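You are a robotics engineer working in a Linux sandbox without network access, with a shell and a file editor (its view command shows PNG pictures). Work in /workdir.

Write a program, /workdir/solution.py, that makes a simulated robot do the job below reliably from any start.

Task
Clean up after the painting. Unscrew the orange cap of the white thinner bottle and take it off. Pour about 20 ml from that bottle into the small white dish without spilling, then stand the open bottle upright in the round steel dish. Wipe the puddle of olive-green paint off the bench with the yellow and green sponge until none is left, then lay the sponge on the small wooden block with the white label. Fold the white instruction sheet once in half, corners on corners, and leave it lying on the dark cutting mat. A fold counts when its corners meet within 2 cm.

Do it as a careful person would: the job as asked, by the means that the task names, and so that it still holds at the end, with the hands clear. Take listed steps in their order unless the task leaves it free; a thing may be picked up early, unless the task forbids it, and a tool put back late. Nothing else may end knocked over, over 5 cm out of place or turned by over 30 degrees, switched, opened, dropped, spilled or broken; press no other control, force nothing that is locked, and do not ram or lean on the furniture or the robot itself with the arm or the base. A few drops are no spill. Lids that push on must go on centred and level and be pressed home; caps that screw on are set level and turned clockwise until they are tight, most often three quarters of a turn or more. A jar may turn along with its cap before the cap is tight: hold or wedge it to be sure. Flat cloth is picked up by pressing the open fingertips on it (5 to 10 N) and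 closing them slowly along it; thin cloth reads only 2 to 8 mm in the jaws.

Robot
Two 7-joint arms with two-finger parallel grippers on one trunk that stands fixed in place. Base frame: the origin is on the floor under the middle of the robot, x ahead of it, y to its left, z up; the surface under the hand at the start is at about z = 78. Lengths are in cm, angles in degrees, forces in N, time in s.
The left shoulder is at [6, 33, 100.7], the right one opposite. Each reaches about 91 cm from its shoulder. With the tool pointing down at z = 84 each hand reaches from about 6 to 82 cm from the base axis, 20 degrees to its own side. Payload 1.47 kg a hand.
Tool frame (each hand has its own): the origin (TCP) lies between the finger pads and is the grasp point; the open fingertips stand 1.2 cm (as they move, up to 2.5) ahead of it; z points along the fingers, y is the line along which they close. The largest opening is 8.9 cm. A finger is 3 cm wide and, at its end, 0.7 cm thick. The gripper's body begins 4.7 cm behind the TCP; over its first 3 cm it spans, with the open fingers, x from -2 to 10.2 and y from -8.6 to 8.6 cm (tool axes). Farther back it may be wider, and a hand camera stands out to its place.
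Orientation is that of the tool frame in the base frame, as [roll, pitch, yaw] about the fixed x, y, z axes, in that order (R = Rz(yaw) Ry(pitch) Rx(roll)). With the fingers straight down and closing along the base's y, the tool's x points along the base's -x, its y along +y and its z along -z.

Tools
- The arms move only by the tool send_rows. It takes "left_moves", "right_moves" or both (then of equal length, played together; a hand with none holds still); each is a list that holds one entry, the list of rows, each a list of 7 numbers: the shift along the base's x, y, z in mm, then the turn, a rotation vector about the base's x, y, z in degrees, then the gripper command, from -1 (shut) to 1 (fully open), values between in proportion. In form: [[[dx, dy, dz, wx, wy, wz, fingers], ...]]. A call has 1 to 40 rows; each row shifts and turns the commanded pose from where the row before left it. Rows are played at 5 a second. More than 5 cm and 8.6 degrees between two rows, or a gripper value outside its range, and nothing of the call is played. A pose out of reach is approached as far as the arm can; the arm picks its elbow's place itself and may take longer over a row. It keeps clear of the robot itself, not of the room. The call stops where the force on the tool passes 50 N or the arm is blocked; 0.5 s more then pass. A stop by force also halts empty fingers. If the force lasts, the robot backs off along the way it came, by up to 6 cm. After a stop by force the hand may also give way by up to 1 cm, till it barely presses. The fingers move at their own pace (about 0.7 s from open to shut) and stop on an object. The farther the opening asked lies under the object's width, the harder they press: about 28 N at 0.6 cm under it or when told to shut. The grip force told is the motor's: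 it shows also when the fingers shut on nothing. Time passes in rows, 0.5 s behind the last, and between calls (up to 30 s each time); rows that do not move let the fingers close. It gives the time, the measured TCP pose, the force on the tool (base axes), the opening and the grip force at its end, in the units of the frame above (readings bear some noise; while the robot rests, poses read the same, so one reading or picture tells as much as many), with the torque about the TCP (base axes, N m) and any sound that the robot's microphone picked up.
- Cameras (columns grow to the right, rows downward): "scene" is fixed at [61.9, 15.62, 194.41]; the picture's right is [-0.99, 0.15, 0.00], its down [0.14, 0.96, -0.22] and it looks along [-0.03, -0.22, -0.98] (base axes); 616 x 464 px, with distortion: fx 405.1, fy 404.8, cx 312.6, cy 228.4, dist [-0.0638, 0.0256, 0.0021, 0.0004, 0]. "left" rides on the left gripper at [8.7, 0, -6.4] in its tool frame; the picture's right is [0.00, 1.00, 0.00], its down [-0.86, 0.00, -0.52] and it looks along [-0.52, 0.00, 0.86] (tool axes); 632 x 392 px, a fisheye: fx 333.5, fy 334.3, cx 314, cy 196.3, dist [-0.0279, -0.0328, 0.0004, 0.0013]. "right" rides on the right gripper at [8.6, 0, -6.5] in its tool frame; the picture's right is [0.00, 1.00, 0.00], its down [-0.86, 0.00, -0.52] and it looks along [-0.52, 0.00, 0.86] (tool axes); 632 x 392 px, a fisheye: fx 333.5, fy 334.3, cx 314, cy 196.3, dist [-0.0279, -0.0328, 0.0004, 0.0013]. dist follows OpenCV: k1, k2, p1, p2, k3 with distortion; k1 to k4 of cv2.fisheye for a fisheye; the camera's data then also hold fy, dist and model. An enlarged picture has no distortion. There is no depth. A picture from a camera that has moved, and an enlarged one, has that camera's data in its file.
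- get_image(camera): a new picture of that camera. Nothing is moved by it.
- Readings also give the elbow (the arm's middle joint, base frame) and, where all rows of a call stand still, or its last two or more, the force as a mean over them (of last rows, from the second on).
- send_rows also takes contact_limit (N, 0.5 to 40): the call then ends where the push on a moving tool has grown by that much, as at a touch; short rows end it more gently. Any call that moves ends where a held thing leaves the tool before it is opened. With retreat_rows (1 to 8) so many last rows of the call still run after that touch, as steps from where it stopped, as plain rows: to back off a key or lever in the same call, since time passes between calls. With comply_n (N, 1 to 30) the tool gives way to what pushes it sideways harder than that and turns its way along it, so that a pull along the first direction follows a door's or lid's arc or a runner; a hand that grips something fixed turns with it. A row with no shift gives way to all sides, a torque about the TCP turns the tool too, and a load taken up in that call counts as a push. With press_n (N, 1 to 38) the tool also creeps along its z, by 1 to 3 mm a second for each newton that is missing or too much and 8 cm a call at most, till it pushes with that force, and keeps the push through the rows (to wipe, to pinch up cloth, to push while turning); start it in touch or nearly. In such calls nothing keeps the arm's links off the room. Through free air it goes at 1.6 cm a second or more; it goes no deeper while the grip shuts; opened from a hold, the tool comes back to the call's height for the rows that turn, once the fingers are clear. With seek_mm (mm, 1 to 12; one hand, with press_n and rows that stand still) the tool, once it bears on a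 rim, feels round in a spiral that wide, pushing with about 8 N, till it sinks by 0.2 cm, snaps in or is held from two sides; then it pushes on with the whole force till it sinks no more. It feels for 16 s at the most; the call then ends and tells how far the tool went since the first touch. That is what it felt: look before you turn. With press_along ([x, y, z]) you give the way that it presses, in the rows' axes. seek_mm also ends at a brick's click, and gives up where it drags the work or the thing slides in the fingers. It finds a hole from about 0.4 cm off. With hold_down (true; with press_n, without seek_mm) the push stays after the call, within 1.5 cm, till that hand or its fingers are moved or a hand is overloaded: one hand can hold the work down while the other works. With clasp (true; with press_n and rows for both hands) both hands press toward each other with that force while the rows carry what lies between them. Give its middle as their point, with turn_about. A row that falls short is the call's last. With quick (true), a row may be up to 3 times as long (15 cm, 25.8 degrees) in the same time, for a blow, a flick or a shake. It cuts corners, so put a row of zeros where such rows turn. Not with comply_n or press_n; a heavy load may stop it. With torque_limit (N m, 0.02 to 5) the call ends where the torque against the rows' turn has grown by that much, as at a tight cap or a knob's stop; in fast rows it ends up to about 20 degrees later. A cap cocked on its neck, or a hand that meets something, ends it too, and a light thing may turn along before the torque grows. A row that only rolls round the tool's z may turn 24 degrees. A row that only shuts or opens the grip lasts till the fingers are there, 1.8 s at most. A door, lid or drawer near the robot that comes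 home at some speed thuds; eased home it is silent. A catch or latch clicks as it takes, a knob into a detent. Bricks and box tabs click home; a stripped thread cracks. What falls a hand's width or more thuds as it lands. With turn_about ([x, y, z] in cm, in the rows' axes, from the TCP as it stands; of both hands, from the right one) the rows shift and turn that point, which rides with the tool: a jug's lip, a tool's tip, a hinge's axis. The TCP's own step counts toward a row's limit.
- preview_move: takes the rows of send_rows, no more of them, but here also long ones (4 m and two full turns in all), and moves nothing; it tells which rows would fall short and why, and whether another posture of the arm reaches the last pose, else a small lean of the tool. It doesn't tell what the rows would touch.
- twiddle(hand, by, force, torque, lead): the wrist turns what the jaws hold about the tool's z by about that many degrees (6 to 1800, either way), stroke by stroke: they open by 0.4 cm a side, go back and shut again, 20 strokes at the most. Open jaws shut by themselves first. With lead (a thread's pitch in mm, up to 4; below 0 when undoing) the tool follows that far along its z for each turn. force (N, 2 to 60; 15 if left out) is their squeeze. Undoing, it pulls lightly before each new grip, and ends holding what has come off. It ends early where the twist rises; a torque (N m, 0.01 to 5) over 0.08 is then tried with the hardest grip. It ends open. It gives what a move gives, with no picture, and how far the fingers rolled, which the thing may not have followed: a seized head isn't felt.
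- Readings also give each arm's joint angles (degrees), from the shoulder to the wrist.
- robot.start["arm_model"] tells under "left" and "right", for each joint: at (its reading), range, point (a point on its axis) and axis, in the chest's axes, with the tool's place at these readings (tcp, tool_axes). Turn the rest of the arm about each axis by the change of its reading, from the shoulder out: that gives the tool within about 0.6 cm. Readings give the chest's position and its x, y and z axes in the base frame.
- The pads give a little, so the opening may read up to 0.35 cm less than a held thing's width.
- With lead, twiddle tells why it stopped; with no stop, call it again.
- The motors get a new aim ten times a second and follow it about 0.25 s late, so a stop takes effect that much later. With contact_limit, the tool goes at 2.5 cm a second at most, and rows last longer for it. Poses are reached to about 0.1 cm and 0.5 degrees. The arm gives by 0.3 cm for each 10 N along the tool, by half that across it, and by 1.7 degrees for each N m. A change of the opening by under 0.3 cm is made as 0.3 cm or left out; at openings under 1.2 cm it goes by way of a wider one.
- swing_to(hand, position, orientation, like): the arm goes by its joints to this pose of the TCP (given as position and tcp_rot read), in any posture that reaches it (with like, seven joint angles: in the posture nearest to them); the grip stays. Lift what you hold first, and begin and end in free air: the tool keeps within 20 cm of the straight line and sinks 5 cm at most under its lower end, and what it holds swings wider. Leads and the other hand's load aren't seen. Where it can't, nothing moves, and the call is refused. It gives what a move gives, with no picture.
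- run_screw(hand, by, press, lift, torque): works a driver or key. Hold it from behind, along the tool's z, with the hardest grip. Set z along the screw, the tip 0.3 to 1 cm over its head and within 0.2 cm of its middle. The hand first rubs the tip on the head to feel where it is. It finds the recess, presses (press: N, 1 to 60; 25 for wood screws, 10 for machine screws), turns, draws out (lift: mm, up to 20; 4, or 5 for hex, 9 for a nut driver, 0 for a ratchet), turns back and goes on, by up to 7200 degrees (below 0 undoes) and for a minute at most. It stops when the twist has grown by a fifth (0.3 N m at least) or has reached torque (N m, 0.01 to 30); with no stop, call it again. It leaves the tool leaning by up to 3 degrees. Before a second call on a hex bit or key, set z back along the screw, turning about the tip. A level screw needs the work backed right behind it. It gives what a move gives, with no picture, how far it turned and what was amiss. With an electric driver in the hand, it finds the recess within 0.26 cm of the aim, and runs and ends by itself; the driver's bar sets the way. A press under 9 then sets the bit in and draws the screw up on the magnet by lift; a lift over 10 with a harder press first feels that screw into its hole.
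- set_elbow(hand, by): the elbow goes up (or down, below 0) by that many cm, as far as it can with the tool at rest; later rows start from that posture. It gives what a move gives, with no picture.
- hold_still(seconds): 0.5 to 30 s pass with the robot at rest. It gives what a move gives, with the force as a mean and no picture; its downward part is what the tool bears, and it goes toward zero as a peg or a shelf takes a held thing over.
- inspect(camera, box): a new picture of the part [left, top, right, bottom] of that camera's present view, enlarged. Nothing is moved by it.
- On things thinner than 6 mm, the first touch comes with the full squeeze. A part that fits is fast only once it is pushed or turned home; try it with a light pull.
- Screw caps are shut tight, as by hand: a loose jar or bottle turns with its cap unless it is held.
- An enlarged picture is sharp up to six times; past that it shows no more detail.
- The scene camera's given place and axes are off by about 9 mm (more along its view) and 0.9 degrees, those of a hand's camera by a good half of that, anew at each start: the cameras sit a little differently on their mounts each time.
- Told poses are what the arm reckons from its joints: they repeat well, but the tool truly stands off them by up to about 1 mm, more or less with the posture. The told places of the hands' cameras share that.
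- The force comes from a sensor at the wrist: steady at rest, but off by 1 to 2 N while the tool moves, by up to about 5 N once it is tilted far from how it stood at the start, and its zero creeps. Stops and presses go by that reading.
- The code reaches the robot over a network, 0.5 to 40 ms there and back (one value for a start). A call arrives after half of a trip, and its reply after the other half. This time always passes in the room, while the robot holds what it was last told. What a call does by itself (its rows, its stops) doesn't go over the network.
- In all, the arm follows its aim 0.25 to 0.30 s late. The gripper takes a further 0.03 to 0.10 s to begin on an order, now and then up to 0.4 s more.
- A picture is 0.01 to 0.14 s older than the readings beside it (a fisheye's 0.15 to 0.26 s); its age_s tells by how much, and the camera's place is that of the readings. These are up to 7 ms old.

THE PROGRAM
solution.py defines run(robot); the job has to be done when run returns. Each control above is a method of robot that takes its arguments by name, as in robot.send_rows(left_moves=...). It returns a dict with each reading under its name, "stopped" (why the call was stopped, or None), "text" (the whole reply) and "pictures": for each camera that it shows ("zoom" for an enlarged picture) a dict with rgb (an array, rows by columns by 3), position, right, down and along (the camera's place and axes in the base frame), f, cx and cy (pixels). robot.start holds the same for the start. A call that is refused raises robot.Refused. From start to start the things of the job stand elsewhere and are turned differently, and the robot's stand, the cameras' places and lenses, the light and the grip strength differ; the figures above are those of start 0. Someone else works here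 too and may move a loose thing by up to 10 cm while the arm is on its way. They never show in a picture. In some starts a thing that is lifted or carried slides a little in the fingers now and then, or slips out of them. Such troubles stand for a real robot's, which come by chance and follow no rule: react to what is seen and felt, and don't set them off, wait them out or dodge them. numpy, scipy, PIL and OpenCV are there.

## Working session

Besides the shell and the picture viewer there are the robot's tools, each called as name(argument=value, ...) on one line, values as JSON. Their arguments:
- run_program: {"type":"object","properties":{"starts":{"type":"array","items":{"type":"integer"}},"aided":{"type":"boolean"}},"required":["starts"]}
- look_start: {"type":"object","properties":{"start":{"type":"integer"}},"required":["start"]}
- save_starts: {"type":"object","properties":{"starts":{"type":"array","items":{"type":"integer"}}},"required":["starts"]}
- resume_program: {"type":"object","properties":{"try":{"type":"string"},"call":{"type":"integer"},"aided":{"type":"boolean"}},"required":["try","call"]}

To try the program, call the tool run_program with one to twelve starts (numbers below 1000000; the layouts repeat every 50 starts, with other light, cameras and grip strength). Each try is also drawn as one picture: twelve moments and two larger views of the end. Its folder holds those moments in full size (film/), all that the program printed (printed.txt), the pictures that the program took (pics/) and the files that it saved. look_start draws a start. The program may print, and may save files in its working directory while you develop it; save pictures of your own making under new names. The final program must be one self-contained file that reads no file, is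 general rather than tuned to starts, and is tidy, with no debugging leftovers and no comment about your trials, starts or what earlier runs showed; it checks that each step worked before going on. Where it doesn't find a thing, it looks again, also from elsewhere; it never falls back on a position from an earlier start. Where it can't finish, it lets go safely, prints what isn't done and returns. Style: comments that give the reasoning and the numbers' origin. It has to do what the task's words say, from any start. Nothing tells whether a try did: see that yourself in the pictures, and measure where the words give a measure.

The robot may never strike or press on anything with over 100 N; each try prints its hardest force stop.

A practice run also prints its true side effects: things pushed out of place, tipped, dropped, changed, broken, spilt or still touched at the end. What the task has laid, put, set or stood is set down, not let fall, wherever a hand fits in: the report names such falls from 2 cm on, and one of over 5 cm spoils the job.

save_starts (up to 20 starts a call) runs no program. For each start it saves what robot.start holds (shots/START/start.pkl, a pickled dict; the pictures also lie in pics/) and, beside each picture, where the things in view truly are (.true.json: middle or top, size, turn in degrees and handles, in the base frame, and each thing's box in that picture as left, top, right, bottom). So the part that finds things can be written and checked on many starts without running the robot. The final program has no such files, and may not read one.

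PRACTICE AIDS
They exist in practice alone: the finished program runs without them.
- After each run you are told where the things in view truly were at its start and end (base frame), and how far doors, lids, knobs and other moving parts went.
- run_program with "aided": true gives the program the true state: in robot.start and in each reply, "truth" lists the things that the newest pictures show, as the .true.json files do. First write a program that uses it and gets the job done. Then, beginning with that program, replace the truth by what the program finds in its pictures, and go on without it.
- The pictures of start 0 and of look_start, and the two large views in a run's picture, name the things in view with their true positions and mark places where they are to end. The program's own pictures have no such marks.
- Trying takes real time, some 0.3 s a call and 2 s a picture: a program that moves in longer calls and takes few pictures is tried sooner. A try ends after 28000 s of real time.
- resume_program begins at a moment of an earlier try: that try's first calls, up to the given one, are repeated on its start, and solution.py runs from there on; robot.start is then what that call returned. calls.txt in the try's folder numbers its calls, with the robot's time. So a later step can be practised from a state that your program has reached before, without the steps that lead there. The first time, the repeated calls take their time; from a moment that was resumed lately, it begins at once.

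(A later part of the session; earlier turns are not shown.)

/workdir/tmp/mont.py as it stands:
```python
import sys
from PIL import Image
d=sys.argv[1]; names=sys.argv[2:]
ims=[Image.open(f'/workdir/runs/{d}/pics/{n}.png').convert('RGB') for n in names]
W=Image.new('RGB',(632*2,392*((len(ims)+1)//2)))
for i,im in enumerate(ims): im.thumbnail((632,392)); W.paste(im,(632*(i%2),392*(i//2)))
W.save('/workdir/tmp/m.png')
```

run_program(starts=[11000,11017,11019,11020,11021,11023,11026,11027,11028,11030,11032,11033], aided=true)

```text
start 11000: the program ran to its end; ended at 549 s after 292 calls; force stops 0; side effects: none; picture: runs/054_start11000/film.png
truly, at the start (base frame, cm): thinner bottle middle [45.4, -39.7, 83.8], turned -150.0 degrees; white mixing dish middle [49.8, -29.3, 79.1], turned -117.0 degrees; dish top [33.6, 24.0, 79.4], turned -164.0 degrees; sponge middle [44.8, 37.0, 79.6]; wooden display base middle [34.2, -17.6, 78.9], turned -127.0 degrees; instruction sheet middle [70.7, 2.5, 78.3], its own corners [[55.2, 11.8, 78.0], [56.7, -8.9, 78.0], [86.1, -6.8, 78.3], [84.6, 13.9, 78.4]], 100% lying open; cutting mat top [80.3, 3.8, 78.3], turned -90.0 degrees; thinner cap middle [45.4, -39.7, 89.2], turned -150.0 degrees; timer dial middle [62.5, -33.5, 82.8], turned to 0.0 degrees (shut 0.0, open 355.0); steel parts dish middle [33.6, 24.0, 80.1], turned -164.0 degrees; kitchen timer middle [62.5, -33.5, 79.7], turned -90.0 degrees; curved black tubing middle [70.0, 18.8, 78.4]; black computer mouse middle [68.0, -21.9, 80.1], turned -87.0 degrees; right mouse button middle [70.6, -23.5, 81.0], turned to -0.0 degrees (shut 0.0, open 2.0); left mouse button middle [70.3, -20.0, 81.0], turned to -0.0 degrees (shut 0.0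, open 2.0); scroll wheel middle [71.2, -21.8, 80.2], turned to 0.0 degrees (shut 0.0, open 360.0)
truly, at the end (base frame, cm): thinner bottle middle [33.4, 24.0, 85.2], turned 117.0 degrees; white mixing dish middle [49.8, -29.3, 79.1], turned -117.0 degrees; dish top [33.6, 24.0, 79.4], turned -164.0 degrees; sponge middle [34.3, -17.4, 81.3]; wooden display base middle [34.2, -17.6, 78.9], turned -127.0 degrees; instruction sheet middle [74.5, 0.4, 78.7], its own corners [[80.6, 11.3, 78.6], [82.4, -9.4, 78.4], [82.6, -9.4, 78.3], [80.9, 11.3, 78.4]], 52% lying open; cutting mat top [80.3, 3.8, 78.3], turned -90.0 degrees; thinner cap middle [40.2, 50.8, 78.7], turned 164.0 degrees; steel parts dish middle [33.6, 24.0, 80.1], turned -164.0 degrees; wooden stirrer middle [60.7, 60.5, 78.1], turned -88.0 degrees; timer dial middle [62.5, -33.5, 82.8], turned to 0.0 degrees (shut 0.0, open 355.0); tweezer leg middle [58.7, -65.9, 78.4], turned to -0.0 degrees (shut 0.0, open 6.0); steel tweezers middle [59.3, -66.7, 78.4], turned -90.0 degrees; pencil middle [65.0, -57.5, 78.4], turned -2.0 degrees; kitchen timer middle [62.5, -33.5, 79.7], turned -90.0 degrees; yellow paint brush middle [64.2, 59.0, 78.2], turned -96.0 degrees
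truly, parts that move: timer dial turns from 0 (shut) to 355 (open) degrees: 0 at the start, 0 to 0 on the way, 0 at the end; right mouse button turns from 0 (shut) to 2 (open) degrees: -0 at the start, -0 to -0 on the way, -0 at the end; left mouse button turns from 0 (shut) to 2 (open) degrees: -0 at the start, -0 to -0 on the way, -0 at the end; scroll wheel turns from 0 (shut) to 360 (open) degrees: 0 at the start, 0 to 0 on the way, 0 at the end; tweezer leg turns from 0 (shut) to 6 (open) degrees: -0 at the start, -0 to -0 on the way, -0 at the end; nipper handle turns from 0 (shut) to 18 (open) degrees: -0 at the start, -0 to -0 on the way, -0 at the end; lamp head turns from -25 (shut) to 45 (open) degrees: 0 at the start, 0 to 0 on the way, 0 at the end
The job is done. real 2058

start 11017: the program ran to its end; ended at 583 s after 299 calls; force stops 0; side effects: none; picture: runs/054_start11017/film.png
truly, at the start (base frame, cm): thinner bottle middle [31.5, -2.2, 83.8], turned -104.0 degrees; white mixing dish middle [41.1, -11.1, 79.1], turned 46.0 degrees; dish top [45.5, 46.5, 79.4], turned -151.0 degrees; sponge middle [33.4, 20.2, 79.6]; wooden display base middle [38.7, -43.8, 78.9], turned -168.0 degrees; instruction sheet middle [65.7, 2.5, 78.3], its own corners [[50.2, 11.8, 78.0], [51.7, -8.9, 78.0], [81.1, -6.8, 78.3], [79.6, 13.9, 78.4]], 100% lying open; cutting mat top [75.3, 3.8, 78.3], turned -90.0 degrees; thinner cap middle [31.5, -2.2, 89.2], turned -104.0 degrees; timer dial middle [57.5, -33.5, 82.8], turned to 0.0 degrees (shut 0.0, open 355.0); black computer mouse middle [63.0, -21.9, 80.1], turned -87.0 degrees; left mouse button middle [65.3, -20.0, 81.0], turned to -0.0 degrees (shut 0.0, open 2.0); right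 mouse button middle [65.6, -23.5, 81.0], turned to -0.0 degrees (shut 0.0, open 2.0); kitchen timer middle [57.5, -33.5, 79.7], turned -90.0 degrees; steel parts dish middle [45.5, 46.5, 80.1], turned -151.0 degrees
truly, at the end (base frame, cm): thinner bottle middle [45.4, 46.4, 85.2], turned 155.0 degrees; white mixing dish middle [41.1, -11.1, 79.1], turned 46.0 degrees; dish top [45.5, 46.5, 79.4], turned -151.0 degrees; sponge middle [38.8, -43.8, 81.3]; wooden display base middle [38.7, -43.8, 78.9], turned -168.0 degrees; instruction sheet middle [71.8, 0.4, 78.5], its own corners [[78.2, 11.3, 78.4], [79.7, -9.4, 78.7], [79.8, -9.5, 78.3], [78.3, 11.3, 78.3]], 52% lying open; cutting mat top [75.3, 3.8, 78.3], turned -90.0 degrees; steel parts dish middle [45.5, 46.5, 80.1], turned -151.0 degrees; thinner cap middle [39.1, 34.6, 78.7], turned 136.0 degrees; timer dial middle [57.5, -33.5, 82.8], turned to 0.0 degrees (shut 0.0, open 355.0); wooden stirrer middle [55.7, 60.5, 78.1], turned -88.0 degrees; tweezer leg middle [53.7, -65.9, 78.4], turned to -0.0 degrees (shut 0.0, open 6.0); steel tweezers middle [54.3, -66.7, 78.4], turned -90.0 degrees; pencil middle [60.0, -57.5, 78.4], turned -2.0 degrees; kitchen timer middle [57.5, -33.5, 79.7], turned -90.0 degrees; yellow paint brush middle [59.2, 59.0, 78.2], turned -96.0 degrees
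truly, parts that move: timer dial turns from 0 (shut) to 355 (open) degrees: 0 at the start, 0 to 0 on the way, 0 at the end; left mouse button turns from 0 (shut) to 2 (open) degrees: -0 at the start, -0 to -0 on the way, -0 at the end; right mouse button turns from 0 (shut) to 2 (open) degrees: -0 at the start, -0 to -0 on the way, -0 at the end; lamp head turns from -25 (shut) to 45 (open) degrees: 0 at the start, 0 to 0 on the way, 0 at the end; scroll wheel turns from 0 (shut) to 360 (open) degrees: 0 at the start, 0 to 0 on the way, 0 at the end; tweezer leg turns from 0 (shut) to 6 (open) degrees: -0 at the start, -0 to -0 on the way, -0 at the end; nipper handle turns from 0 (shut) to 18 (open) degrees: -0 at the start, -0 to -0 on the way, -0 at the end
The job is done. real 2364

start 11019: the program ran to its end; ended at 528 s after 275 calls; force stops 0; side effects: none; picture: runs/054_start11019/film.png
truly, at the start (base frame, cm): thinner bottle middle [31.9, -5.9, 83.8], turned -41.0 degrees; white mixing dish middle [28.1, -19.4, 79.1], turned -9.0 degrees; dish top [26.0, 39.1, 79.4], turned -134.0 degrees; sponge middle [39.4, 21.3, 79.6]; wooden display base middle [38.0, -36.9, 78.9], turned 137.0 degrees; instruction sheet middle [60.7, 2.5, 78.3], its own corners [[45.2, 11.8, 78.0], [46.7, -8.9, 78.0], [76.1, -6.8, 78.3], [74.6, 13.9, 78.4]], 100% lying open; cutting mat top [70.3, 3.8, 78.3], turned -90.0 degrees; thinner cap middle [31.9, -5.9, 89.2], turned -41.0 degrees; timer dial middle [52.5, -33.5, 82.8], turned to 0.0 degrees (shut 0.0, open 355.0); black computer mouse middle [58.0, -21.9, 80.1], turned -87.0 degrees; left mouse button middle [60.3, -20.0, 81.0], turned to -0.0 degrees (shut 0.0, open 2.0); kitchen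 timer middle [52.5, -33.5, 79.7], turned -90.0 degrees; right mouse button middle [60.6, -23.5, 81.0], turned to -0.0 degrees (shut 0.0, open 2.0); curved black tubing middle [60.0, 18.9, 78.4]; steel parts dish middle [26.0, 39.1, 80.1], turned -134.0 degrees
truly, at the end (base frame, cm): thinner bottle middle [25.7, 39.1, 85.2], turned -143.0 degrees; white mixing dish middle [28.1, -19.4, 79.1], turned -9.0 degrees; sponge middle [38.0, -36.9, 81.3]; wooden display base middle [38.0, -36.9, 78.9], turned 137.0 degrees; instruction sheet middle [67.0, 0.4, 78.5], its own corners [[73.2, 11.3, 78.4], [74.9, -9.4, 78.6], [74.9, -9.5, 78.3], [73.4, 11.2, 78.4]], 52% lying open; cutting mat top [70.3, 3.8, 78.3], turned -90.0 degrees; thinner cap middle [39.9, 44.9, 78.7], turned -145.0 degrees; steel parts dish middle [26.0, 39.1, 80.1], turned -134.0 degrees; timer dial middle [52.5, -33.5, 82.8], turned to 0.0 degrees (shut 0.0, open 355.0); wooden stirrer middle [50.7, 60.5, 78.1], turned -88.0 degrees; tweezer leg middle [48.7, -65.9, 78.4], turned to -0.0 degrees (shut 0.0, open 6.0); pencil middle [55.0, -57.5, 78.4], turned -2.0 degrees; steel tweezers middle [49.3, -66.7, 78.4], turned -90.0 degrees; yellow paint brush middle [54.2, 59.1, 78.2], turned -96.0 degrees; kitchen timer middle [52.5, -33.5, 79.7], turned -90.0 degrees; blue paint brush middle [58.1, 61.5, 78.3], turned -85.0 degrees
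truly, parts that move: timer dial turns from 0 (shut) to 355 (open) degrees: 0 at the start, 0 to 0 on the way, 0 at the end; left mouse button turns from 0 (shut) to 2 (open) degrees: -0 at the start, -0 to -0 on the way, -0 at the end; right mouse button turns from 0 (shut) to 2 (open) degrees: -0 at the start, -0 to -0 on the way, -0 at the end; scroll wheel turns from 0 (shut) to 360 (open) degrees: 0 at the start, 0 to 0 on the way, 0 at the end; tweezer leg turns from 0 (shut) to 6 (open) degrees: -0 at the start, -0 to -0 on the way, -0 at the end; nipper handle turns from 0 (shut) to 18 (open) degrees: -0 at the start, -0 to -0 on the way, -0 at the end
The job is done. real 2186

start 11020: the program ran to its end; ended at 519 s after 281 calls; force stops 0; side effects: none; picture: runs/054_start11020/film.png
truly, at the start (base frame, cm): thinner bottle middle [26.7, -17.4, 83.8], turned -39.0 degrees; white mixing dish middle [26.4, 4.2, 79.1], turned -12.0 degrees; dish top [31.5, 45.0, 79.4], turned -66.0 degrees; sponge middle [28.8, 19.9, 79.6]; wooden display base middle [37.8, -35.7, 78.9], turned -86.0 degrees; instruction sheet middle [65.7, 7.5, 78.3], its own corners [[50.2, 16.8, 78.0], [51.7, -3.9, 78.0], [81.1, -1.8, 78.3], [79.6, 18.9, 78.4]], 100% lying open; cutting mat top [75.3, 8.8, 78.3], turned -90.0 degrees; thinner cap middle [26.7, -17.4, 89.2], turned -39.0 degrees; timer dial middle [57.5, -28.5, 82.8], turned to 0.0 degrees (shut 0.0, open 355.0); kitchen timer middle [57.5, -28.5, 79.7], turned -90.0 degrees; black computer mouse middle [63.0, -16.9, 80.1], turned -87.0 degrees; left mouse button middle [65.3, -15.0, 81.0], turned to -0.0 degrees (shut 0.0, open 2.0); right mouse button middle [65.6, -18.5, 81.0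], turned to -0.0 degrees (shut 0.0, open 2.0)
truly, at the end (base frame, cm): thinner bottle middle [31.2, 44.9, 85.2], turned -134.0 degrees; white mixing dish middle [26.4, 4.2, 79.1], turned -12.0 degrees; dish top [31.5, 45.0, 79.4], turned -66.0 degrees; sponge middle [37.9, -35.8, 81.3]; wooden display base middle [37.8, -35.7, 78.9], turned -86.0 degrees; instruction sheet middle [72.3, 5.4, 78.6], its own corners [[78.2, 16.6, 78.6], [80.5, -4.1, 78.4], [80.4, -4.2, 78.3], [78.4, 16.5, 78.4]], 52% lying open; cutting mat top [75.3, 8.8, 78.3], turned -90.0 degrees; steel parts dish middle [31.5, 45.0, 80.1], turned -66.0 degrees; thinner cap middle [44.6, 45.0, 78.7], turned -144.0 degrees; tweezer leg middle [53.7, -60.9, 78.4], turned to -0.0 degrees (shut 0.0, open 6.0); steel tweezers middle [54.3, -61.7, 78.4], turned -90.0 degrees; pencil middle [60.0, -52.5, 78.4], turned -2.0 degrees; wooden stirrer middle [55.7, 65.5, 78.1], turned -88.0 degrees; timer dial middle [57.5, -28.5, 82.8], turned to 0.0 degrees (shut 0.0, open 355.0); lamp head middle [74.0, 51.8, 117.3], turned to 0.0 degrees (shut -25.0, open 45.0); yellow paint brush middle [59.2, 64.1, 78.2], turned -96.0 degrees
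truly, parts that move: timer dial turns from 0 (shut) to 355 (open) degrees: 0 at the start, 0 to 0 on the way, 0 at the end; left mouse button turns from 0 (shut) to 2 (open) degrees: -0 at the start, -0 to -0 on the way, -0 at the end; right mouse button turns from 0 (shut) to 2 (open) degrees: -0 at the start, -0 to -0 on the way, -0 at the end; lamp head turns from -25 (shut) to 45 (open) degrees: 0 at the start, 0 to 0 on the way, 0 at the end; scroll wheel turns from 0 (shut) to 360 (open) degrees: 0 at the start, 0 to 0 on the way, 0 at the end; tweezer leg turns from 0 (shut) to 6 (open) degrees: -0 at the start, -0 to -0 on the way, -0 at the end; nipper handle turns from 0 (shut) to 18 (open) degrees: -0 at the start, -0 to -0 on the way, -0 at the end
The job is done. real 1989

start 11021: the program ran to its end; ended at 570 s after 286 calls; force stops 0; side effects: none; picture: runs/054_start11021/film.png
truly, at the start (base frame, cm): thinner bottle middle [38.7, -17.3, 83.8], turned -19.0 degrees; white mixing dish middle [29.1, -23.0, 79.1], turned -106.0 degrees; dish top [32.0, 40.0, 79.4], turned 129.0 degrees; sponge middle [29.1, 21.4, 79.6]; wooden display base middle [27.3, -41.0, 78.9], turned 170.0 degrees; instruction sheet middle [60.7, -2.5, 78.3], its own corners [[45.2, 6.8, 78.0], [46.7, -13.9, 78.0], [76.1, -11.8, 78.3], [74.6, 8.9, 78.4]], 100% lying open; cutting mat top [70.3, -1.2, 78.3], turned -90.0 degrees; thinner cap middle [38.7, -17.3, 89.2], turned -19.0 degrees; timer dial middle [52.5, -38.5, 82.8], turned to 0.0 degrees (shut 0.0, open 355.0); kitchen timer middle [52.5, -38.5, 79.7], turned -90.0 degrees; black computer mouse middle [58.0, -26.9, 80.1], turned -87.0 degrees; left mouse button middle [60.3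, -25.0, 81.0], turned to -0.0 degrees (shut 0.0, open 2.0); right mouse button middle [60.6, -28.5, 81.0], turned to -0.0 degrees (shut 0.0, open 2.0); steel parts dish middle [32.0, 40.0, 80.1], turned 129.0 degrees; lamp head middle [69.0, 41.8, 117.3], turned to 0.0 degrees (shut -25.0, open 45.0); narrow sprue middle [64.8, 20.7, 78.7], turned -90.0 degrees
truly, at the end (base frame, cm): thinner bottle middle [31.8, 40.0, 85.2], turned -117.0 degrees; white mixing dish middle [29.1, -23.0, 79.1], turned -106.0 degrees; dish top [32.0, 40.0, 79.4], turned 129.0 degrees; sponge middle [27.4, -41.0, 81.3]; wooden display base middle [27.3, -41.0, 78.9], turned 170.0 degrees; instruction sheet middle [66.9, -4.8, 78.6], its own corners [[73.2, 6.1, 78.6], [74.7, -14.6, 78.4], [74.9, -14.6, 78.3], [73.2, 6.1, 78.4]], 52% lying open; cutting mat top [70.3, -1.2, 78.3], turned -90.0 degrees; steel parts dish middle [32.0, 40.0, 80.1], turned 129.0 degrees; thinner cap middle [43.8, 46.0, 78.7], turned -114.0 degrees; timer dial middle [52.5, -38.5, 82.8], turned to 0.0 degrees (shut 0.0, open 355.0); wooden stirrer middle [50.7, 55.5, 78.1], turned -88.0 degrees; kitchen timer middle [52.5, -38.5, 79.7], turned -90.0 degrees; yellow paint brush middle [54.2, 54.0, 78.2], turned -96.0 degrees; lamp head middle [69.0, 41.8, 117.3], turned to 0.0 degrees (shut -25.0, open 45.0); pencil middle [55.0, -62.5, 78.4], turned -2.0 degrees; blue paint brush middle [58.1, 56.5, 78.3], turned -85.0 degrees
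truly, parts that move: timer dial turns from 0 (shut) to 355 (open) degrees: 0 at the start, 0 to 0 on the way, 0 at the end; left mouse button turns from 0 (shut) to 2 (open) degrees: -0 at the start, -0 to -0 on the way, -0 at the end; right mouse button turns from 0 (shut) to 2 (open) degrees: -0 at the start, -0 to -0 on the way, -0 at the end; lamp head turns from -25 (shut) to 45 (open) degrees: 0 at the start, 0 to 0 on the way, 0 at the end; scroll wheel turns from 0 (shut) to 360 (open) degrees: 0 at the start, 0 to 0 on the way, 0 at the end; nipper handle turns from 0 (shut) to 18 (open) degrees: -0 at the start, -0 to -0 on the way, -0 at the end; tweezer leg turns from 0 (shut) to 6 (open) degrees: -0 at the start, -0 to -0 on the way, -0 at the end
The job is done. real 2295

start 11023: the program ran to its end; ended at 625 s after 318 calls; force stops 0; side effects: none; picture: runs/054_start11023/film.png
truly, at the start (base frame, cm): thinner bottle middle [47.0, -38.7, 83.8], turned 4.0 degrees; white mixing dish middle [42.1, -4.1, 79.1], turned 78.0 degrees; dish top [48.2, 22.0, 79.4], turned 114.0 degrees; sponge middle [27.4, 36.1, 79.6]; wooden display base middle [29.0, -30.9, 78.9], turned 9.0 degrees; instruction sheet middle [65.7, 2.5, 78.3], its own corners [[50.2, 11.8, 78.0], [51.7, -8.9, 78.0], [81.1, -6.8, 78.3], [79.6, 13.9, 78.4]], 100% lying open; cutting mat top [75.3, 3.8, 78.3], turned -90.0 degrees; thinner cap middle [47.0, -38.7, 89.2], turned 4.0 degrees; timer dial middle [57.5, -33.5, 82.8], turned to 0.0 degrees (shut 0.0, open 355.0); steel parts dish middle [48.2, 22.0, 80.1], turned 114.0 degrees; kitchen timer middle [57.5, -33.5, 79.7], turned -90.0 degrees; black computer mouse middle [63.0, -21.9,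 80.1], turned -87.0 degrees; left mouse button middle [65.3, -20.0, 81.0], turned to -0.0 degrees (shut 0.0, open 2.0); right mouse button middle [65.6, -23.5, 81.0], turned to -0.0 degrees (shut 0.0, open 2.0); scroll wheel middle [66.2, -21.8, 80.2], turned to 0.0 degrees (shut 0.0, open 360.0); curved black tubing middle [65.0, 18.8, 78.4]
truly, at the end (base frame, cm): thinner bottle middle [47.8, 22.0, 85.2], turned -85.0 degrees; white mixing dish middle [42.1, -4.1, 79.1], turned 78.0 degrees; sponge middle [29.1, -31.1, 81.3]; wooden display base middle [29.0, -30.9, 78.9], turned 9.0 degrees; instruction sheet middle [73.0, 0.3, 78.6], its own corners [[79.6, 11.0, 78.5], [80.5, -9.7, 79.5], [81.0, -9.5, 78.3], [79.5, 11.2, 78.4]], 52% lying open; cutting mat top [75.3, 3.8, 78.3], turned -90.0 degrees; thinner cap middle [40.1, 45.1, 78.7], turned -56.0 degrees; timer dial middle [57.5, -33.5, 82.8], turned to 0.0 degrees (shut 0.0, open 355.0); wooden stirrer middle [55.7, 60.5, 78.1], turned -88.0 degrees; tweezer leg middle [53.7, -65.9, 78.4], turned to -0.0 degrees (shut 0.0, open 6.0); steel tweezers middle [54.3, -66.7, 78.4], turned -90.0 degrees; pencil middle [60.0, -57.5, 78.4], turned -2.0 degrees; yellow paint brush middle [59.2, 59.0, 78.2], turned -96.0 degrees; kitchen timer middle [57.5, -33.5, 79.7], turned -90.0 degrees; lamp head middle [74.0, 46.8, 117.3], turned to 0.0 degrees (shut -25.0, open 45.0); steel parts dish middle [48.2, 22.0, 80.1], turned 114.0 degrees
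truly, parts that move: timer dial turns from 0 (shut) to 355 (open) degrees: 0 at the start, 0 to 0 on the way, 0 at the end; left mouse button turns from 0 (shut) to 2 (open) degrees: -0 at the start, -0 to -0 on the way, -0 at the end; right mouse button turns from 0 (shut) to 2 (open) degrees: -0 at the start, -0 to -0 on the way, -0 at the end; scroll wheel turns from 0 (shut) to 360 (open) degrees: 0 at the start, 0 to 0 on the way, 0 at the end; lamp head turns from -25 (shut) to 45 (open) degrees: 0 at the start, 0 to 0 on the way, 0 at the end; tweezer leg turns from 0 (shut) to 6 (open) degrees: -0 at the start, -0 to -0 on the way, -0 at the end; nipper handle turns from 0 (shut) to 18 (open) degrees: -0 at the start, -0 to -0 on the way, -0 at the end
The job is done. real 2428

start 11026: the program ran to its end; ended at 557 s after 290 calls; force stops 0; side effects: none; picture: runs/054_start11026/film.png
truly, at the start (base frame, cm): thinner bottle middle [41.5, -42.8, 83.8], turned 113.0 degrees; white mixing dish middle [40.2, -24.9, 79.1], turned 25.0 degrees; dish top [26.9, 35.3, 79.4], turned -103.0 degrees; sponge middle [32.6, 13.3, 79.6]; wooden display base middle [28.4, -12.2, 78.9], turned 0.0 degrees; instruction sheet middle [60.7, -2.5, 78.3], its own corners [[45.2, 6.8, 78.0], [46.7, -13.9, 78.0], [76.1, -11.8, 78.3], [74.6, 8.9, 78.4]], 100% lying open; cutting mat top [70.3, -1.2, 78.3], turned -90.0 degrees; thinner cap middle [41.5, -42.8, 89.2], turned 113.0 degrees; timer dial middle [52.5, -38.5, 82.8], turned to 0.0 degrees (shut 0.0, open 355.0); narrow sprue middle [64.8, 20.7, 78.7], turned -90.0 degrees; left mouse button middle [60.3, -25.0, 81.0], turned to -0.0 degrees (shut 0.0, open 2.0); black rubber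 tyre middle [73.7, 12.2, 79.0]; black computer mouse middle [58.0, -26.9, 80.1], turned -87.0 degrees; kitchen timer middle [52.5, -38.5, 79.7], turned -90.0 degrees; right mouse button middle [60.6, -28.5, 81.0], turned to -0.0 degrees (shut 0.0, open 2.0); thin wire coil middle [78.4, -4.2, 78.4], turned -90.0 degrees
truly, at the end (base frame, cm): thinner bottle middle [27.0, 35.4, 85.2], turned 46.0 degrees; white mixing dish middle [40.2, -24.9, 79.1], turned 25.0 degrees; sponge middle [28.3, -12.5, 81.3]; wooden display base middle [28.3, -12.6, 78.9], turned -1.0 degrees; instruction sheet middle [67.0, -4.9, 78.6], its own corners [[73.3, 6.0, 78.4], [74.9, -14.7, 78.4], [74.9, -14.7, 78.3], [73.4, 6.0, 78.4]], 51% lying open; cutting mat top [70.3, -1.2, 78.3], turned -90.0 degrees; thinner cap middle [40.0, 45.0, 78.7], turned 54.0 degrees; steel parts dish middle [26.9, 35.3, 80.1], turned -103.0 degrees; timer dial middle [52.5, -38.5, 82.8], turned to 0.0 degrees (shut 0.0, open 355.0); wooden stirrer middle [50.7, 55.5, 78.1], turned -88.0 degrees; kitchen timer middle [52.5, -38.5, 79.7], turned -90.0 degrees; yellow paint brush middle [54.2, 54.0, 78.2], turned -96.0 degrees; lamp head middle [69.0, 41.8, 117.3], turned to 0.0 degrees (shut -25.0, open 45.0); pencil middle [55.0, -62.5, 78.4], turned -2.0 degrees; blue paint brush middle [58.1, 56.5, 78.3], turned -85.0 degrees; tweezer leg middle [48.7, -70.9, 78.4], turned to -0.0 degrees (shut 0.0, open 6.0)
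truly, parts that move: timer dial turns from 0 (shut) to 355 (open) degrees: 0 at the start, 0 to 0 on the way, 0 at the end; left mouse button turns from 0 (shut) to 2 (open) degrees: -0 at the start, -0 to -0 on the way, -0 at the end; right mouse button turns from 0 (shut) to 2 (open) degrees: -0 at the start, -0 to -0 on the way, -0 at the end; lamp head turns from -25 (shut) to 45 (open) degrees: 0 at the start, 0 to 0 on the way, 0 at the end; scroll wheel turns from 0 (shut) to 360 (open) degrees: 0 at the start, 0 to 0 on the way, 0 at the end; tweezer leg turns from 0 (shut) to 6 (open) degrees: -0 at the start, -0 to -0 on the way, -0 at the end; nipper handle turns from 0 (shut) to 18 (open) degrees: -0 at the start, -0 to -0 on the way, -0 at the end
The job is done. real 2292

start 11027: the program ran to its end; ended at 566 s after 301 calls; force stops 0; side effects: none; picture: runs/054_start11027/film.png
truly, at the start (base frame, cm): thinner bottle middle [30.1, -38.4, 83.8], turned -74.0 degrees; white mixing dish middle [43.5, -31.1, 79.1], turned -50.0 degrees; dish top [36.8, 35.2, 79.4], turned 179.0 degrees; sponge middle [25.1, 19.0, 79.6]; wooden display base middle [32.5, -17.0, 78.9], turned -167.0 degrees; instruction sheet middle [60.7, -2.5, 78.3], its own corners [[45.2, 6.8, 78.0], [46.7, -13.9, 78.0], [76.1, -11.8, 78.3], [74.6, 8.9, 78.4]], 100% lying open; cutting mat top [70.3, -1.2, 78.3], turned -90.0 degrees; thinner cap middle [30.1, -38.4, 89.2], turned -74.0 degrees; timer dial middle [52.5, -38.5, 82.8], turned to 0.0 degrees (shut 0.0, open 355.0); kitchen timer middle [52.5, -38.5, 79.7], turned -90.0 degrees; black computer mouse middle [58.0, -26.9, 80.1], turned -87.0 degrees; right mouse button middle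 [60.6, -28.5, 81.0], turned to -0.0 degrees (shut 0.0, open 2.0); left mouse button middle [60.3, -25.0, 81.0], turned to -0.0 degrees (shut 0.0, open 2.0); steel parts dish middle [36.8, 35.2, 80.1], turned 179.0 degrees; narrow sprue middle [64.8, 20.7, 78.7], turned -90.0 degrees
truly, at the end (base frame, cm): thinner bottle middle [36.3, 35.4, 85.2], turned -152.0 degrees; white mixing dish middle [43.5, -31.1, 79.1], turned -50.0 degrees; dish top [36.8, 35.2, 79.4], turned 179.0 degrees; sponge middle [32.6, -17.1, 81.3]; wooden display base middle [32.5, -17.0, 78.9], turned -167.0 degrees; instruction sheet middle [66.9, -4.6, 78.6], its own corners [[73.0, 6.4, 78.4], [74.8, -14.3, 78.4], [74.9, -14.4, 78.3], [73.2, 6.3, 78.3]], 52% lying open; cutting mat top [70.3, -1.2, 78.3], turned -90.0 degrees; thinner cap middle [43.9, 51.1, 78.7], turned -120.0 degrees; steel parts dish middle [36.8, 35.2, 80.1], turned 179.0 degrees; timer dial middle [52.5, -38.5, 82.8], turned to 0.0 degrees (shut 0.0, open 355.0); wooden stirrer middle [50.7, 55.5, 78.1], turned -88.0 degrees; kitchen timer middle [52.5, -38.5, 79.7], turned -90.0 degrees; yellow paint brush middle [54.2, 54.0, 78.2], turned -96.0 degrees; lamp head middle [69.0, 41.8, 117.3], turned to 0.0 degrees (shut -25.0, open 45.0); pencil middle [55.0, -62.5, 78.4], turned -2.0 degrees; blue paint brush middle [58.1, 56.5, 78.3], turned -85.0 degrees
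truly, parts that move: timer dial turns from 0 (shut) to 355 (open) degrees: 0 at the start, 0 to 0 on the way, 0 at the end; right mouse button turns from 0 (shut) to 2 (open) degrees: -0 at the start, -0 to -0 on the way, -0 at the end; left mouse button turns from 0 (shut) to 2 (open) degrees: -0 at the start, -0 to -0 on the way, -0 at the end; lamp head turns from -25 (shut) to 45 (open) degrees: 0 at the start, 0 to 0 on the way, 0 at the end; scroll wheel turns from 0 (shut) to 360 (open) degrees: 0 at the start, 0 to 0 on the way, 0 at the end; nipper handle turns from 0 (shut) to 18 (open) degrees: -0 at the start, -0 to -0 on the way, -0 at the end; tweezer leg turns from 0 (shut) to 6 (open) degrees: -0 at the start, -0 to -0 on the way, -0 at the end
The job is done. real 2247

start 11028: the program ran to its end; ended at 508 s after 280 calls; force stops 0; side effects: none; picture: runs/054_start11028/film.png
truly, at the start (base frame, cm): thinner bottle middle [39.9, -24.5, 83.8], turned -21.0 degrees; white mixing dish middle [39.2, -7.0, 79.1], turned 148.0 degrees; dish top [33.1, 36.4, 79.4], turned 53.0 degrees; sponge middle [36.4, 20.6, 79.6]; wooden display base middle [27.1, -37.8, 78.9], turned 86.0 degrees; instruction sheet middle [60.7, 2.5, 78.3], its own corners [[45.2, 11.8, 78.0], [46.7, -8.9, 78.0], [76.1, -6.8, 78.3], [74.6, 13.9, 78.4]], 100% lying open; cutting mat top [70.3, 3.8, 78.3], turned -90.0 degrees; thinner cap middle [39.9, -24.5, 89.2], turned -21.0 degrees; timer dial middle [52.5, -33.5, 82.8], turned to 0.0 degrees (shut 0.0, open 355.0); kitchen timer middle [52.5, -33.5, 79.7], turned -90.0 degrees; right mouse button middle [60.6, -23.5, 81.0], turned to -0.0 degrees (shut 0.0, open 2.0); black computer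 mouse middle [58.0, -21.9, 80.1], turned -87.0 degrees; left mouse button middle [60.3, -20.0, 81.0], turned to -0.0 degrees (shut 0.0, open 2.0); nipper handle middle [70.9, -21.9, 78.7], turned to -0.0 degrees (shut 0.0, open 18.0); blue sprue nippers middle [70.9, -18.1, 78.7], turned -90.0 degrees; pencil middle [55.0, -57.5, 78.4], turned -2.0 degrees
truly, at the end (base frame, cm): thinner bottle middle [32.6, 36.2, 85.2], turned -135.0 degrees; white mixing dish middle [39.2, -7.0, 79.1], turned 148.0 degrees; sponge middle [27.1, -37.8, 81.3]; wooden display base middle [27.1, -37.8, 78.9], turned 86.0 degrees; instruction sheet middle [66.8, 0.4, 78.6], its own corners [[72.3, 11.7, 78.7], [75.3, -8.9, 78.4], [75.5, -8.7, 78.3], [72.3, 11.9, 78.4]], 52% lying open; cutting mat top [70.3, 3.8, 78.3], turned -90.0 degrees; thinner cap middle [44.0, 46.8, 78.7], turned -126.0 degrees; steel parts dish middle [33.1, 36.4, 80.1], turned 53.0 degrees; timer dial middle [52.5, -33.5, 82.8], turned to 0.0 degrees (shut 0.0, open 355.0); wooden stirrer middle [50.7, 60.5, 78.1], turned -88.0 degrees; lamp head middle [69.0, 46.8, 117.3], turned to 0.0 degrees (shut -25.0, open 45.0); tweezer leg middle [48.7, -65.9, 78.4], turned to -0.0 degrees (shut 0.0, open 6.0); pencil middle [55.0, -57.5, 78.4], turned -2.0 degrees; steel tweezers middle [49.3, -66.7, 78.4], turned -90.0 degrees; yellow paint brush middle [54.2, 59.0, 78.2], turned -96.0 degrees; kitchen timer middle [52.5, -33.5, 79.7], turned -90.0 degrees
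truly, parts that move: timer dial turns from 0 (shut) to 355 (open) degrees: 0 at the start, 0 to 0 on the way, 0 at the end; right mouse button turns from 0 (shut) to 2 (open) degrees: -0 at the start, -0 to -0 on the way, -0 at the end; left mouse button turns from 0 (shut) to 2 (open) degrees: -0 at the start, -0 to -0 on the way, -0 at the end; nipper handle turns from 0 (shut) to 18 (open) degrees: -0 at the start, -0 to -0 on the way, -0 at the end; lamp head turns from -25 (shut) to 45 (open) degrees: 0 at the start, 0 to 0 on the way, 0 at the end; scroll wheel turns from 0 (shut) to 360 (open) degrees: 0 at the start, 0 to 0 on the way, 0 at the end; tweezer leg turns from 0 (shut) to 6 (open) degrees: -0 at the start, -0 to -0 on the way, -0 at the end
The job is done. real 1982

start 11030: the program ran to its end; ended at 642 s after 322 calls; force stops 0; side effects: none; picture: runs/054_start11030/film.png
truly, at the start (base frame, cm): thinner bottle middle [47.1, -37.5, 83.8], turned 133.0 degrees; white mixing dish middle [41.4, -11.1, 79.1], turned 176.0 degrees; dish top [37.6, 32.4, 79.4], turned 118.0 degrees; sponge middle [44.5, 13.7, 79.6]; wooden display base middle [28.8, -32.6, 78.9], turned 110.0 degrees; instruction sheet middle [65.7, -2.5, 78.3], its own corners [[50.2, 6.8, 78.0], [51.7, -13.9, 78.0], [81.1, -11.8, 78.3], [79.6, 8.9, 78.4]], 100% lying open; cutting mat top [75.3, -1.2, 78.3], turned -90.0 degrees; thinner cap middle [47.1, -37.5, 89.2], turned 133.0 degrees; timer dial middle [57.5, -38.5, 82.8], turned to 0.0 degrees (shut 0.0, open 355.0); kitchen timer middle [57.5, -38.5, 79.7], turned -90.0 degrees; steel parts dish middle [37.6, 32.4, 80.1], turned 118.0 degrees; black computer mouse middle [63.0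, -26.9, 80.1], turned -87.0 degrees; left mouse button middle [65.3, -25.0, 81.0], turned to -0.0 degrees (shut 0.0, open 2.0); right mouse button middle [65.6, -28.5, 81.0], turned to -0.0 degrees (shut 0.0, open 2.0); narrow sprue middle [69.8, 20.7, 78.7], turned -90.0 degrees
truly, at the end (base frame, cm): thinner bottle middle [37.1, 32.5, 85.2], turned 42.0 degrees; white mixing dish middle [41.4, -11.1, 79.1], turned 176.0 degrees; sponge middle [28.9, -32.6, 81.3]; wooden display base middle [28.8, -32.6, 78.9], turned 110.0 degrees; instruction sheet middle [72.1, -4.6, 78.5], its own corners [[78.3, 6.3, 78.4], [80.0, -14.4, 78.4], [80.2, -14.3, 78.3], [78.3, 6.4, 78.3]], 52% lying open; cutting mat top [75.3, -1.2, 78.3], turned -90.0 degrees; thinner cap middle [39.7, 48.7, 78.7], turned 73.0 degrees; steel parts dish middle [37.6, 32.4, 80.1], turned 118.0 degrees; timer dial middle [57.5, -38.5, 82.8], turned to 0.0 degrees (shut 0.0, open 355.0); wooden stirrer middle [55.7, 55.5, 78.1], turned -88.0 degrees; kitchen timer middle [57.5, -38.5, 79.7], turned -90.0 degrees; yellow paint brush middle [59.2, 54.0, 78.2], turned -96.0 degrees; pencil middle [60.0, -62.5, 78.4], turned -2.0 degrees; tweezer leg middle [53.7, -70.9, 78.4], turned to -0.0 degrees (shut 0.0, open 6.0); steel tweezers middle [54.3, -71.7, 78.4], turned -90.0 degrees; blue paint brush middle [63.1, 56.5, 78.3], turned -85.0 degrees
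truly, parts that move: timer dial turns from 0 (shut) to 355 (open) degrees: 0 at the start, 0 to 0 on the way, 0 at the end; left mouse button turns from 0 (shut) to 2 (open) degrees: -0 at the start, -0 to -0 on the way, -0 at the end; right mouse button turns from 0 (shut) to 2 (open) degrees: -0 at the start, -0 to -0 on the way, -0 at the end; scroll wheel turns from 0 (shut) to 360 (open) degrees: 0 at the start, 0 to 0 on the way, 0 at the end; tweezer leg turns from 0 (shut) to 6 (open) degrees: -0 at the start, -0 to -0 on the way, -0 at the end; nipper handle turns from 0 (shut) to 18 (open) degrees: -0 at the start, -0 to -0 on the way, -0 at the end
The job is done. real 2335

start 11032: the program ran to its end; ended at 515 s after 277 calls; force stops 0; side effects: none; picture: runs/054_start11032/film.png
truly, at the start (base frame, cm): thinner bottle middle [44.5, -38.6, 83.8], turned 132.0 degrees; white mixing dish middle [53.2, -34.6, 79.1], turned 104.0 degrees; dish top [42.3, 35.7, 79.4], turned -42.0 degrees; sponge middle [35.9, 12.5, 79.6]; wooden display base middle [35.5, -23.1, 78.9], turned -30.0 degrees; instruction sheet middle [70.7, -2.5, 78.3], its own corners [[55.2, 6.8, 78.0], [56.7, -13.9, 78.0], [86.1, -11.8, 78.3], [84.6, 8.9, 78.4]], 100% lying open; cutting mat top [80.3, -1.2, 78.3], turned -90.0 degrees; thinner cap middle [44.5, -38.6, 89.2], turned 132.0 degrees; timer dial middle [62.5, -38.5, 82.8], turned to 0.0 degrees (shut 0.0, open 355.0); kitchen timer middle [62.5, -38.5, 79.7], turned -90.0 degrees; black computer mouse middle [68.0, -26.9, 80.1], turned -87.0 degrees; right mouse button middle [70.6, -28.5, 81.0], turned to -0.0 degrees (shut 0.0, open 2.0); left mouse button middle [70.3, -25.0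, 81.0], turned to -0.0 degrees (shut 0.0, open 2.0); steel parts dish middle [42.3, 35.7, 80.1], turned -42.0 degrees; pencil middle [65.0, -62.5, 78.4], turned -2.0 degrees
truly, at the end (base frame, cm): thinner bottle middle [42.1, 35.7, 85.2], turned 61.0 degrees; white mixing dish middle [53.2, -34.6, 79.1], turned 104.0 degrees; sponge middle [35.5, -23.2, 81.3]; wooden display base middle [35.5, -23.1, 78.9], turned -30.0 degrees; instruction sheet middle [74.7, -4.8, 78.6], its own corners [[80.9, 6.2, 78.4], [82.6, -14.5, 78.4], [82.7, -14.5, 78.3], [81.0, 6.2, 78.3]], 51% lying open; cutting mat top [80.3, -1.2, 78.3], turned -90.0 degrees; thinner cap middle [41.3, 51.8, 78.7], turned 87.0 degrees; steel parts dish middle [42.3, 35.7, 80.1], turned -42.0 degrees; timer dial middle [62.5, -38.5, 82.8], turned to 0.0 degrees (shut 0.0, open 355.0); wooden stirrer middle [60.7, 55.5, 78.1], turned -88.0 degrees; kitchen timer middle [62.5, -38.5, 79.7], turned -90.0 degrees; yellow paint brush middle [64.2, 54.0, 78.2], turned -96.0 degrees; tweezer leg middle [58.7, -70.9, 78.4], turned to -0.0 degrees (shut 0.0, open 6.0); steel tweezers middle [59.3, -71.7, 78.4], turned -90.0 degrees; pencil middle [65.0, -62.5, 78.4], turned -2.0 degrees
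truly, parts that move: timer dial turns from 0 (shut) to 355 (open) degrees: 0 at the start, 0 to 0 on the way, 0 at the end; right mouse button turns from 0 (shut) to 2 (open) degrees: -0 at the start, -0 to -0 on the way, -0 at the end; left mouse button turns from 0 (shut) to 2 (open) degrees: -0 at the start, -0 to -0 on the way, -0 at the end; lamp head turns from -25 (shut) to 45 (open) degrees: 0 at the start, 0 to 0 on the way, 0 at the end; scroll wheel turns from 0 (shut) to 360 (open) degrees: 0 at the start, 0 to 0 on the way, 0 at the end; tweezer leg turns from 0 (shut) to 6 (open) degrees: -0 at the start, -0 to -0 on the way, -0 at the end; nipper handle turns from 0 (shut) to 18 (open) degrees: -0 at the start, -0 to -0 on the way, -0 at the end
The job is done. real 1952

start 11033: the program ran to its end; ended at 565 s after 294 calls; force stops 0; side effects: none; picture: runs/054_start11033/film.png
truly, at the start (base frame, cm): thinner bottle middle [51.6, -49.4, 83.8], turned 138.0 degrees; white mixing dish middle [46.0, -11.6, 79.1], turned -19.0 degrees; dish top [41.9, 34.8, 79.4], turned -165.0 degrees; sponge middle [36.1, 20.4, 79.6]; wooden display base middle [34.2, -47.9, 78.9], turned -149.0 degrees; instruction sheet middle [70.7, -2.5, 78.3], its own corners [[55.2, 6.8, 78.0], [56.7, -13.9, 78.0], [86.1, -11.8, 78.3], [84.6, 8.9, 78.4]], 100% lying open; cutting mat top [80.3, -1.2, 78.3], turned -90.0 degrees; thinner cap middle [51.6, -49.4, 89.2], turned 138.0 degrees; timer dial middle [62.5, -38.5, 82.8], turned to 0.0 degrees (shut 0.0, open 355.0); narrow sprue middle [74.8, 20.7, 78.7], turned -90.0 degrees; left mouse button middle [70.3, -25.0, 81.0], turned to -0.0 degrees (shut 0.0, open 2.0); kitchen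 timer middle [62.5, -38.5, 79.7], turned -90.0 degrees; steel parts dish middle [41.9, 34.8, 80.1], turned -165.0 degrees; black computer mouse middle [68.0, -26.9, 80.1], turned -87.0 degrees; black rubber tyre middle [83.6, 12.2, 79.0]; right mouse button middle [70.6, -28.5, 81.0], turned to -0.0 degrees (shut 0.0, open 2.0)
truly, at the end (base frame, cm): thinner bottle middle [41.7, 34.8, 85.2], turned 66.0 degrees; white mixing dish middle [46.0, -11.6, 79.1], turned -19.0 degrees; dish top [41.9, 34.8, 79.4], turned -165.0 degrees; sponge middle [34.1, -48.0, 81.3]; wooden display base middle [34.2, -47.9, 78.9], turned -149.0 degrees; instruction sheet middle [74.7, -4.8, 78.5], its own corners [[80.9, 6.2, 78.4], [82.6, -14.5, 78.4], [82.7, -14.6, 78.3], [81.1, 6.2, 78.3]], 51% lying open; cutting mat top [80.3, -1.2, 78.3], turned -90.0 degrees; thinner cap middle [40.4, 50.7, 78.7], turned 92.0 degrees; steel parts dish middle [41.9, 34.8, 80.1], turned -165.0 degrees; timer dial middle [62.5, -38.5, 82.8], turned to 0.0 degrees (shut 0.0, open 355.0); wooden stirrer middle [60.7, 55.5, 78.1], turned -88.0 degrees; kitchen timer middle [62.5, -38.5, 79.7], turned -90.0 degrees; yellow paint brush middle [64.2, 54.1, 78.2], turned -96.0 degrees; tweezer leg middle [58.7, -70.9, 78.4], turned to -0.0 degrees (shut 0.0, open 6.0); steel tweezers middle [59.3, -71.7, 78.4], turned -90.0 degrees; pencil middle [65.0, -62.5, 78.4], turned -2.0 degrees
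truly, parts that move: timer dial turns from 0 (shut) to 355 (open) degrees: 0 at the start, 0 to 0 on the way, 0 at the end; left mouse button turns from 0 (shut) to 2 (open) degrees: -0 at the start, -0 to -0 on the way, -0 at the end; right mouse button turns from 0 (shut) to 2 (open) degrees: -0 at the start, -0 to -0 on the way, -0 at the end; lamp head turns from -25 (shut) to 45 (open) degrees: 0 at the start, 0 to 0 on the way, 0 at the end; scroll wheel turns from 0 (shut) to 360 (open) degrees: 0 at the start, 0 to 0 on the way, 0 at the end; tweezer leg turns from 0 (shut) to 6 (open) degrees: -0 at the start, -0 to -0 on the way, -0 at the end; nipper handle turns from 0 (shut) to 18 (open) degrees: -0 at the start, -0 to -0 on the way, -0 at the end
The job is done. real 2161
```

```bash
cd /workdir; grep -H -E "mismatch|RETRY|SHORT|UNFLIP|SLIP|DIP|RIM|NOT|settled|FAIL|orange" runs/054*/log.txt | sed 's/runs.054_start//; s/.log.txt//' | cut -c1-110 | awk '{printf "%s | ", $0} END{print ""}'; echo; awk '/DONE laying the sponge/{f=1} f' runs/054_start11023/log.txt | grep -v -E "STOP|swing" | cut -c1-110; echo; grep -E "found block|plan|paint|DONE" runs/054_start11026/log.txt | cut -c1-140
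```

```text
11000:  settled 18.355000078421916 | 11000:  mismatch 0.22095131716326993 | 11017:  settled 20.50214883223725 | 11017:  mismatch 0.3419026343263506 | 11019:  settled 19.96293134672765 | 11019:  mismatch 0.1209513171632703 | 11020:  settled 18.355000078421916 | 11020:  mismatch 0.22095131716326993 | 11021:  settled 19.96293134672765 | 11021:  mismatch 0.22095131716314348 | 11023:  settled 18.88848011019192 | 11023:  mismatch 0.10000000000006287 | 11026:  settled 19.69323392227685 | 11026:  mismatch 0.3209513171631431 | 11027:  settled 18.88848011019192 | 11027:  mismatch 0.22095131716314348 | 11028:  settled 19.69323392227685 | 11028:  mismatch 0.3209513171632696 | 11030:  settled 19.69323392227685 | 11030:  mismatch 0.3209513171632696 | 11032:  settled 21.317289698748322 | 11032:  mismatch 0.09999999999993642 | 11033:  settled 20.77301906649203 | 11033:  mismatch 6.322720125240266e-14 | 

DONE laying the sponge on the block 481.7
DONE clearing the hands 483.2
  found sheet [65.66  2.47  3.95] [0.64, 0.32, 0.32, 0.27]
  plan -1 2.5 -40 46
  mouth [0.65 1.15 1.75 2.3  2.65 2.6  2.05 1.25 0.5 ] 0.25 2.1874999999999996
  end 0.37 -0.1 -1.08
  sides 0.38 10.05 -10.8
  press [-2.   0.6  5.4] [ 33.29  35.43 112.3 ]
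  covered 0.4703812
  end 0.36 0.2 0.9
  sides 0.39 10.65 -10.25
  end 0.36 0.1 -0.09
  printed 0.21524525
  end 0.36 -0.0 0.24
  printed 0.23150682
  end 0.39 0.05 -0.75
  printed 0.009328604
  end 0.4 1.35 -0.75
  printed 0.008073807
  press [-0.7  0.5  4.7] [ 31.51  28.41 115.4 ]
  dab 17.2 0 [-2.3 -1.3  7.1]
  dab 17.2 6 [-0.9 -1.9  6.8]
  dab 17.2 -6 [-2.5 -2.2  9.3]
  dab 15.8 -9 [-0.8 -0.3  8.6]
  dab 15.8 -6 [-0.1 -1.7  7.2]
  dab 15.8 -3 [-1.6 -1.7  7.7]
  dab 15.8 0 [-0.6 -1.5  6.7]
  dab 15.8 3 [-2.3 -2.2  8.4]
  dab 15.8 6 [-0.7 -1.2  6.9]
  end 0.36 -0.25 -0.09
  end 0.43 0.1 -0.09
  mismatch 0.10000000000006287
DONE folding the sheet 623.0
DONE clearing the hands 624.5
The job is done.

  found block [ 28.23 -12.22  90.37] [0.59]
DONE the whole job 25.2
DONE opening the bottle, pouring and standing it in the steel dish 124.1
DONE laying the cap aside 138.1
DONE pouring 20 ml into the white dish 189.5
DONE standing the bottle in the steel dish 227.7
DONE clearing the hands 231.5
  found block [ 28.43 -12.16  89.53] [0.57]
  paint 0 71.574 279.9
  plan 60 [array([32.45,  2.06]), array([34.95, -0.44]), array([28.95,  3.06]), array([33.7 ,  3.81])]
  paint 1 0.695 348.5
  plan 30 [array([38.2 , -4.44])]
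  paint 2 0.043 373.0
  plan 30 [array([38.2 , -4.44])]
  paint 3 0.0 396.6
DONE wiping up the paint 396.6
  found block [ 28.23 -12.61  89.08] [0.77]
DONE laying the sponge on the block 415.4
DONE clearing the hands 416.9
  plan 0 2.5 0 46
DONE folding the sheet 555.8
DONE clearing the hands 557.3
```

```bash
cd /workdir; python tmp/mont.py 054_start11023 $(ls runs/054_start11023/pics | grep png | tail -n 6 | sed 's/.png//')
```

```text
(no output)
```

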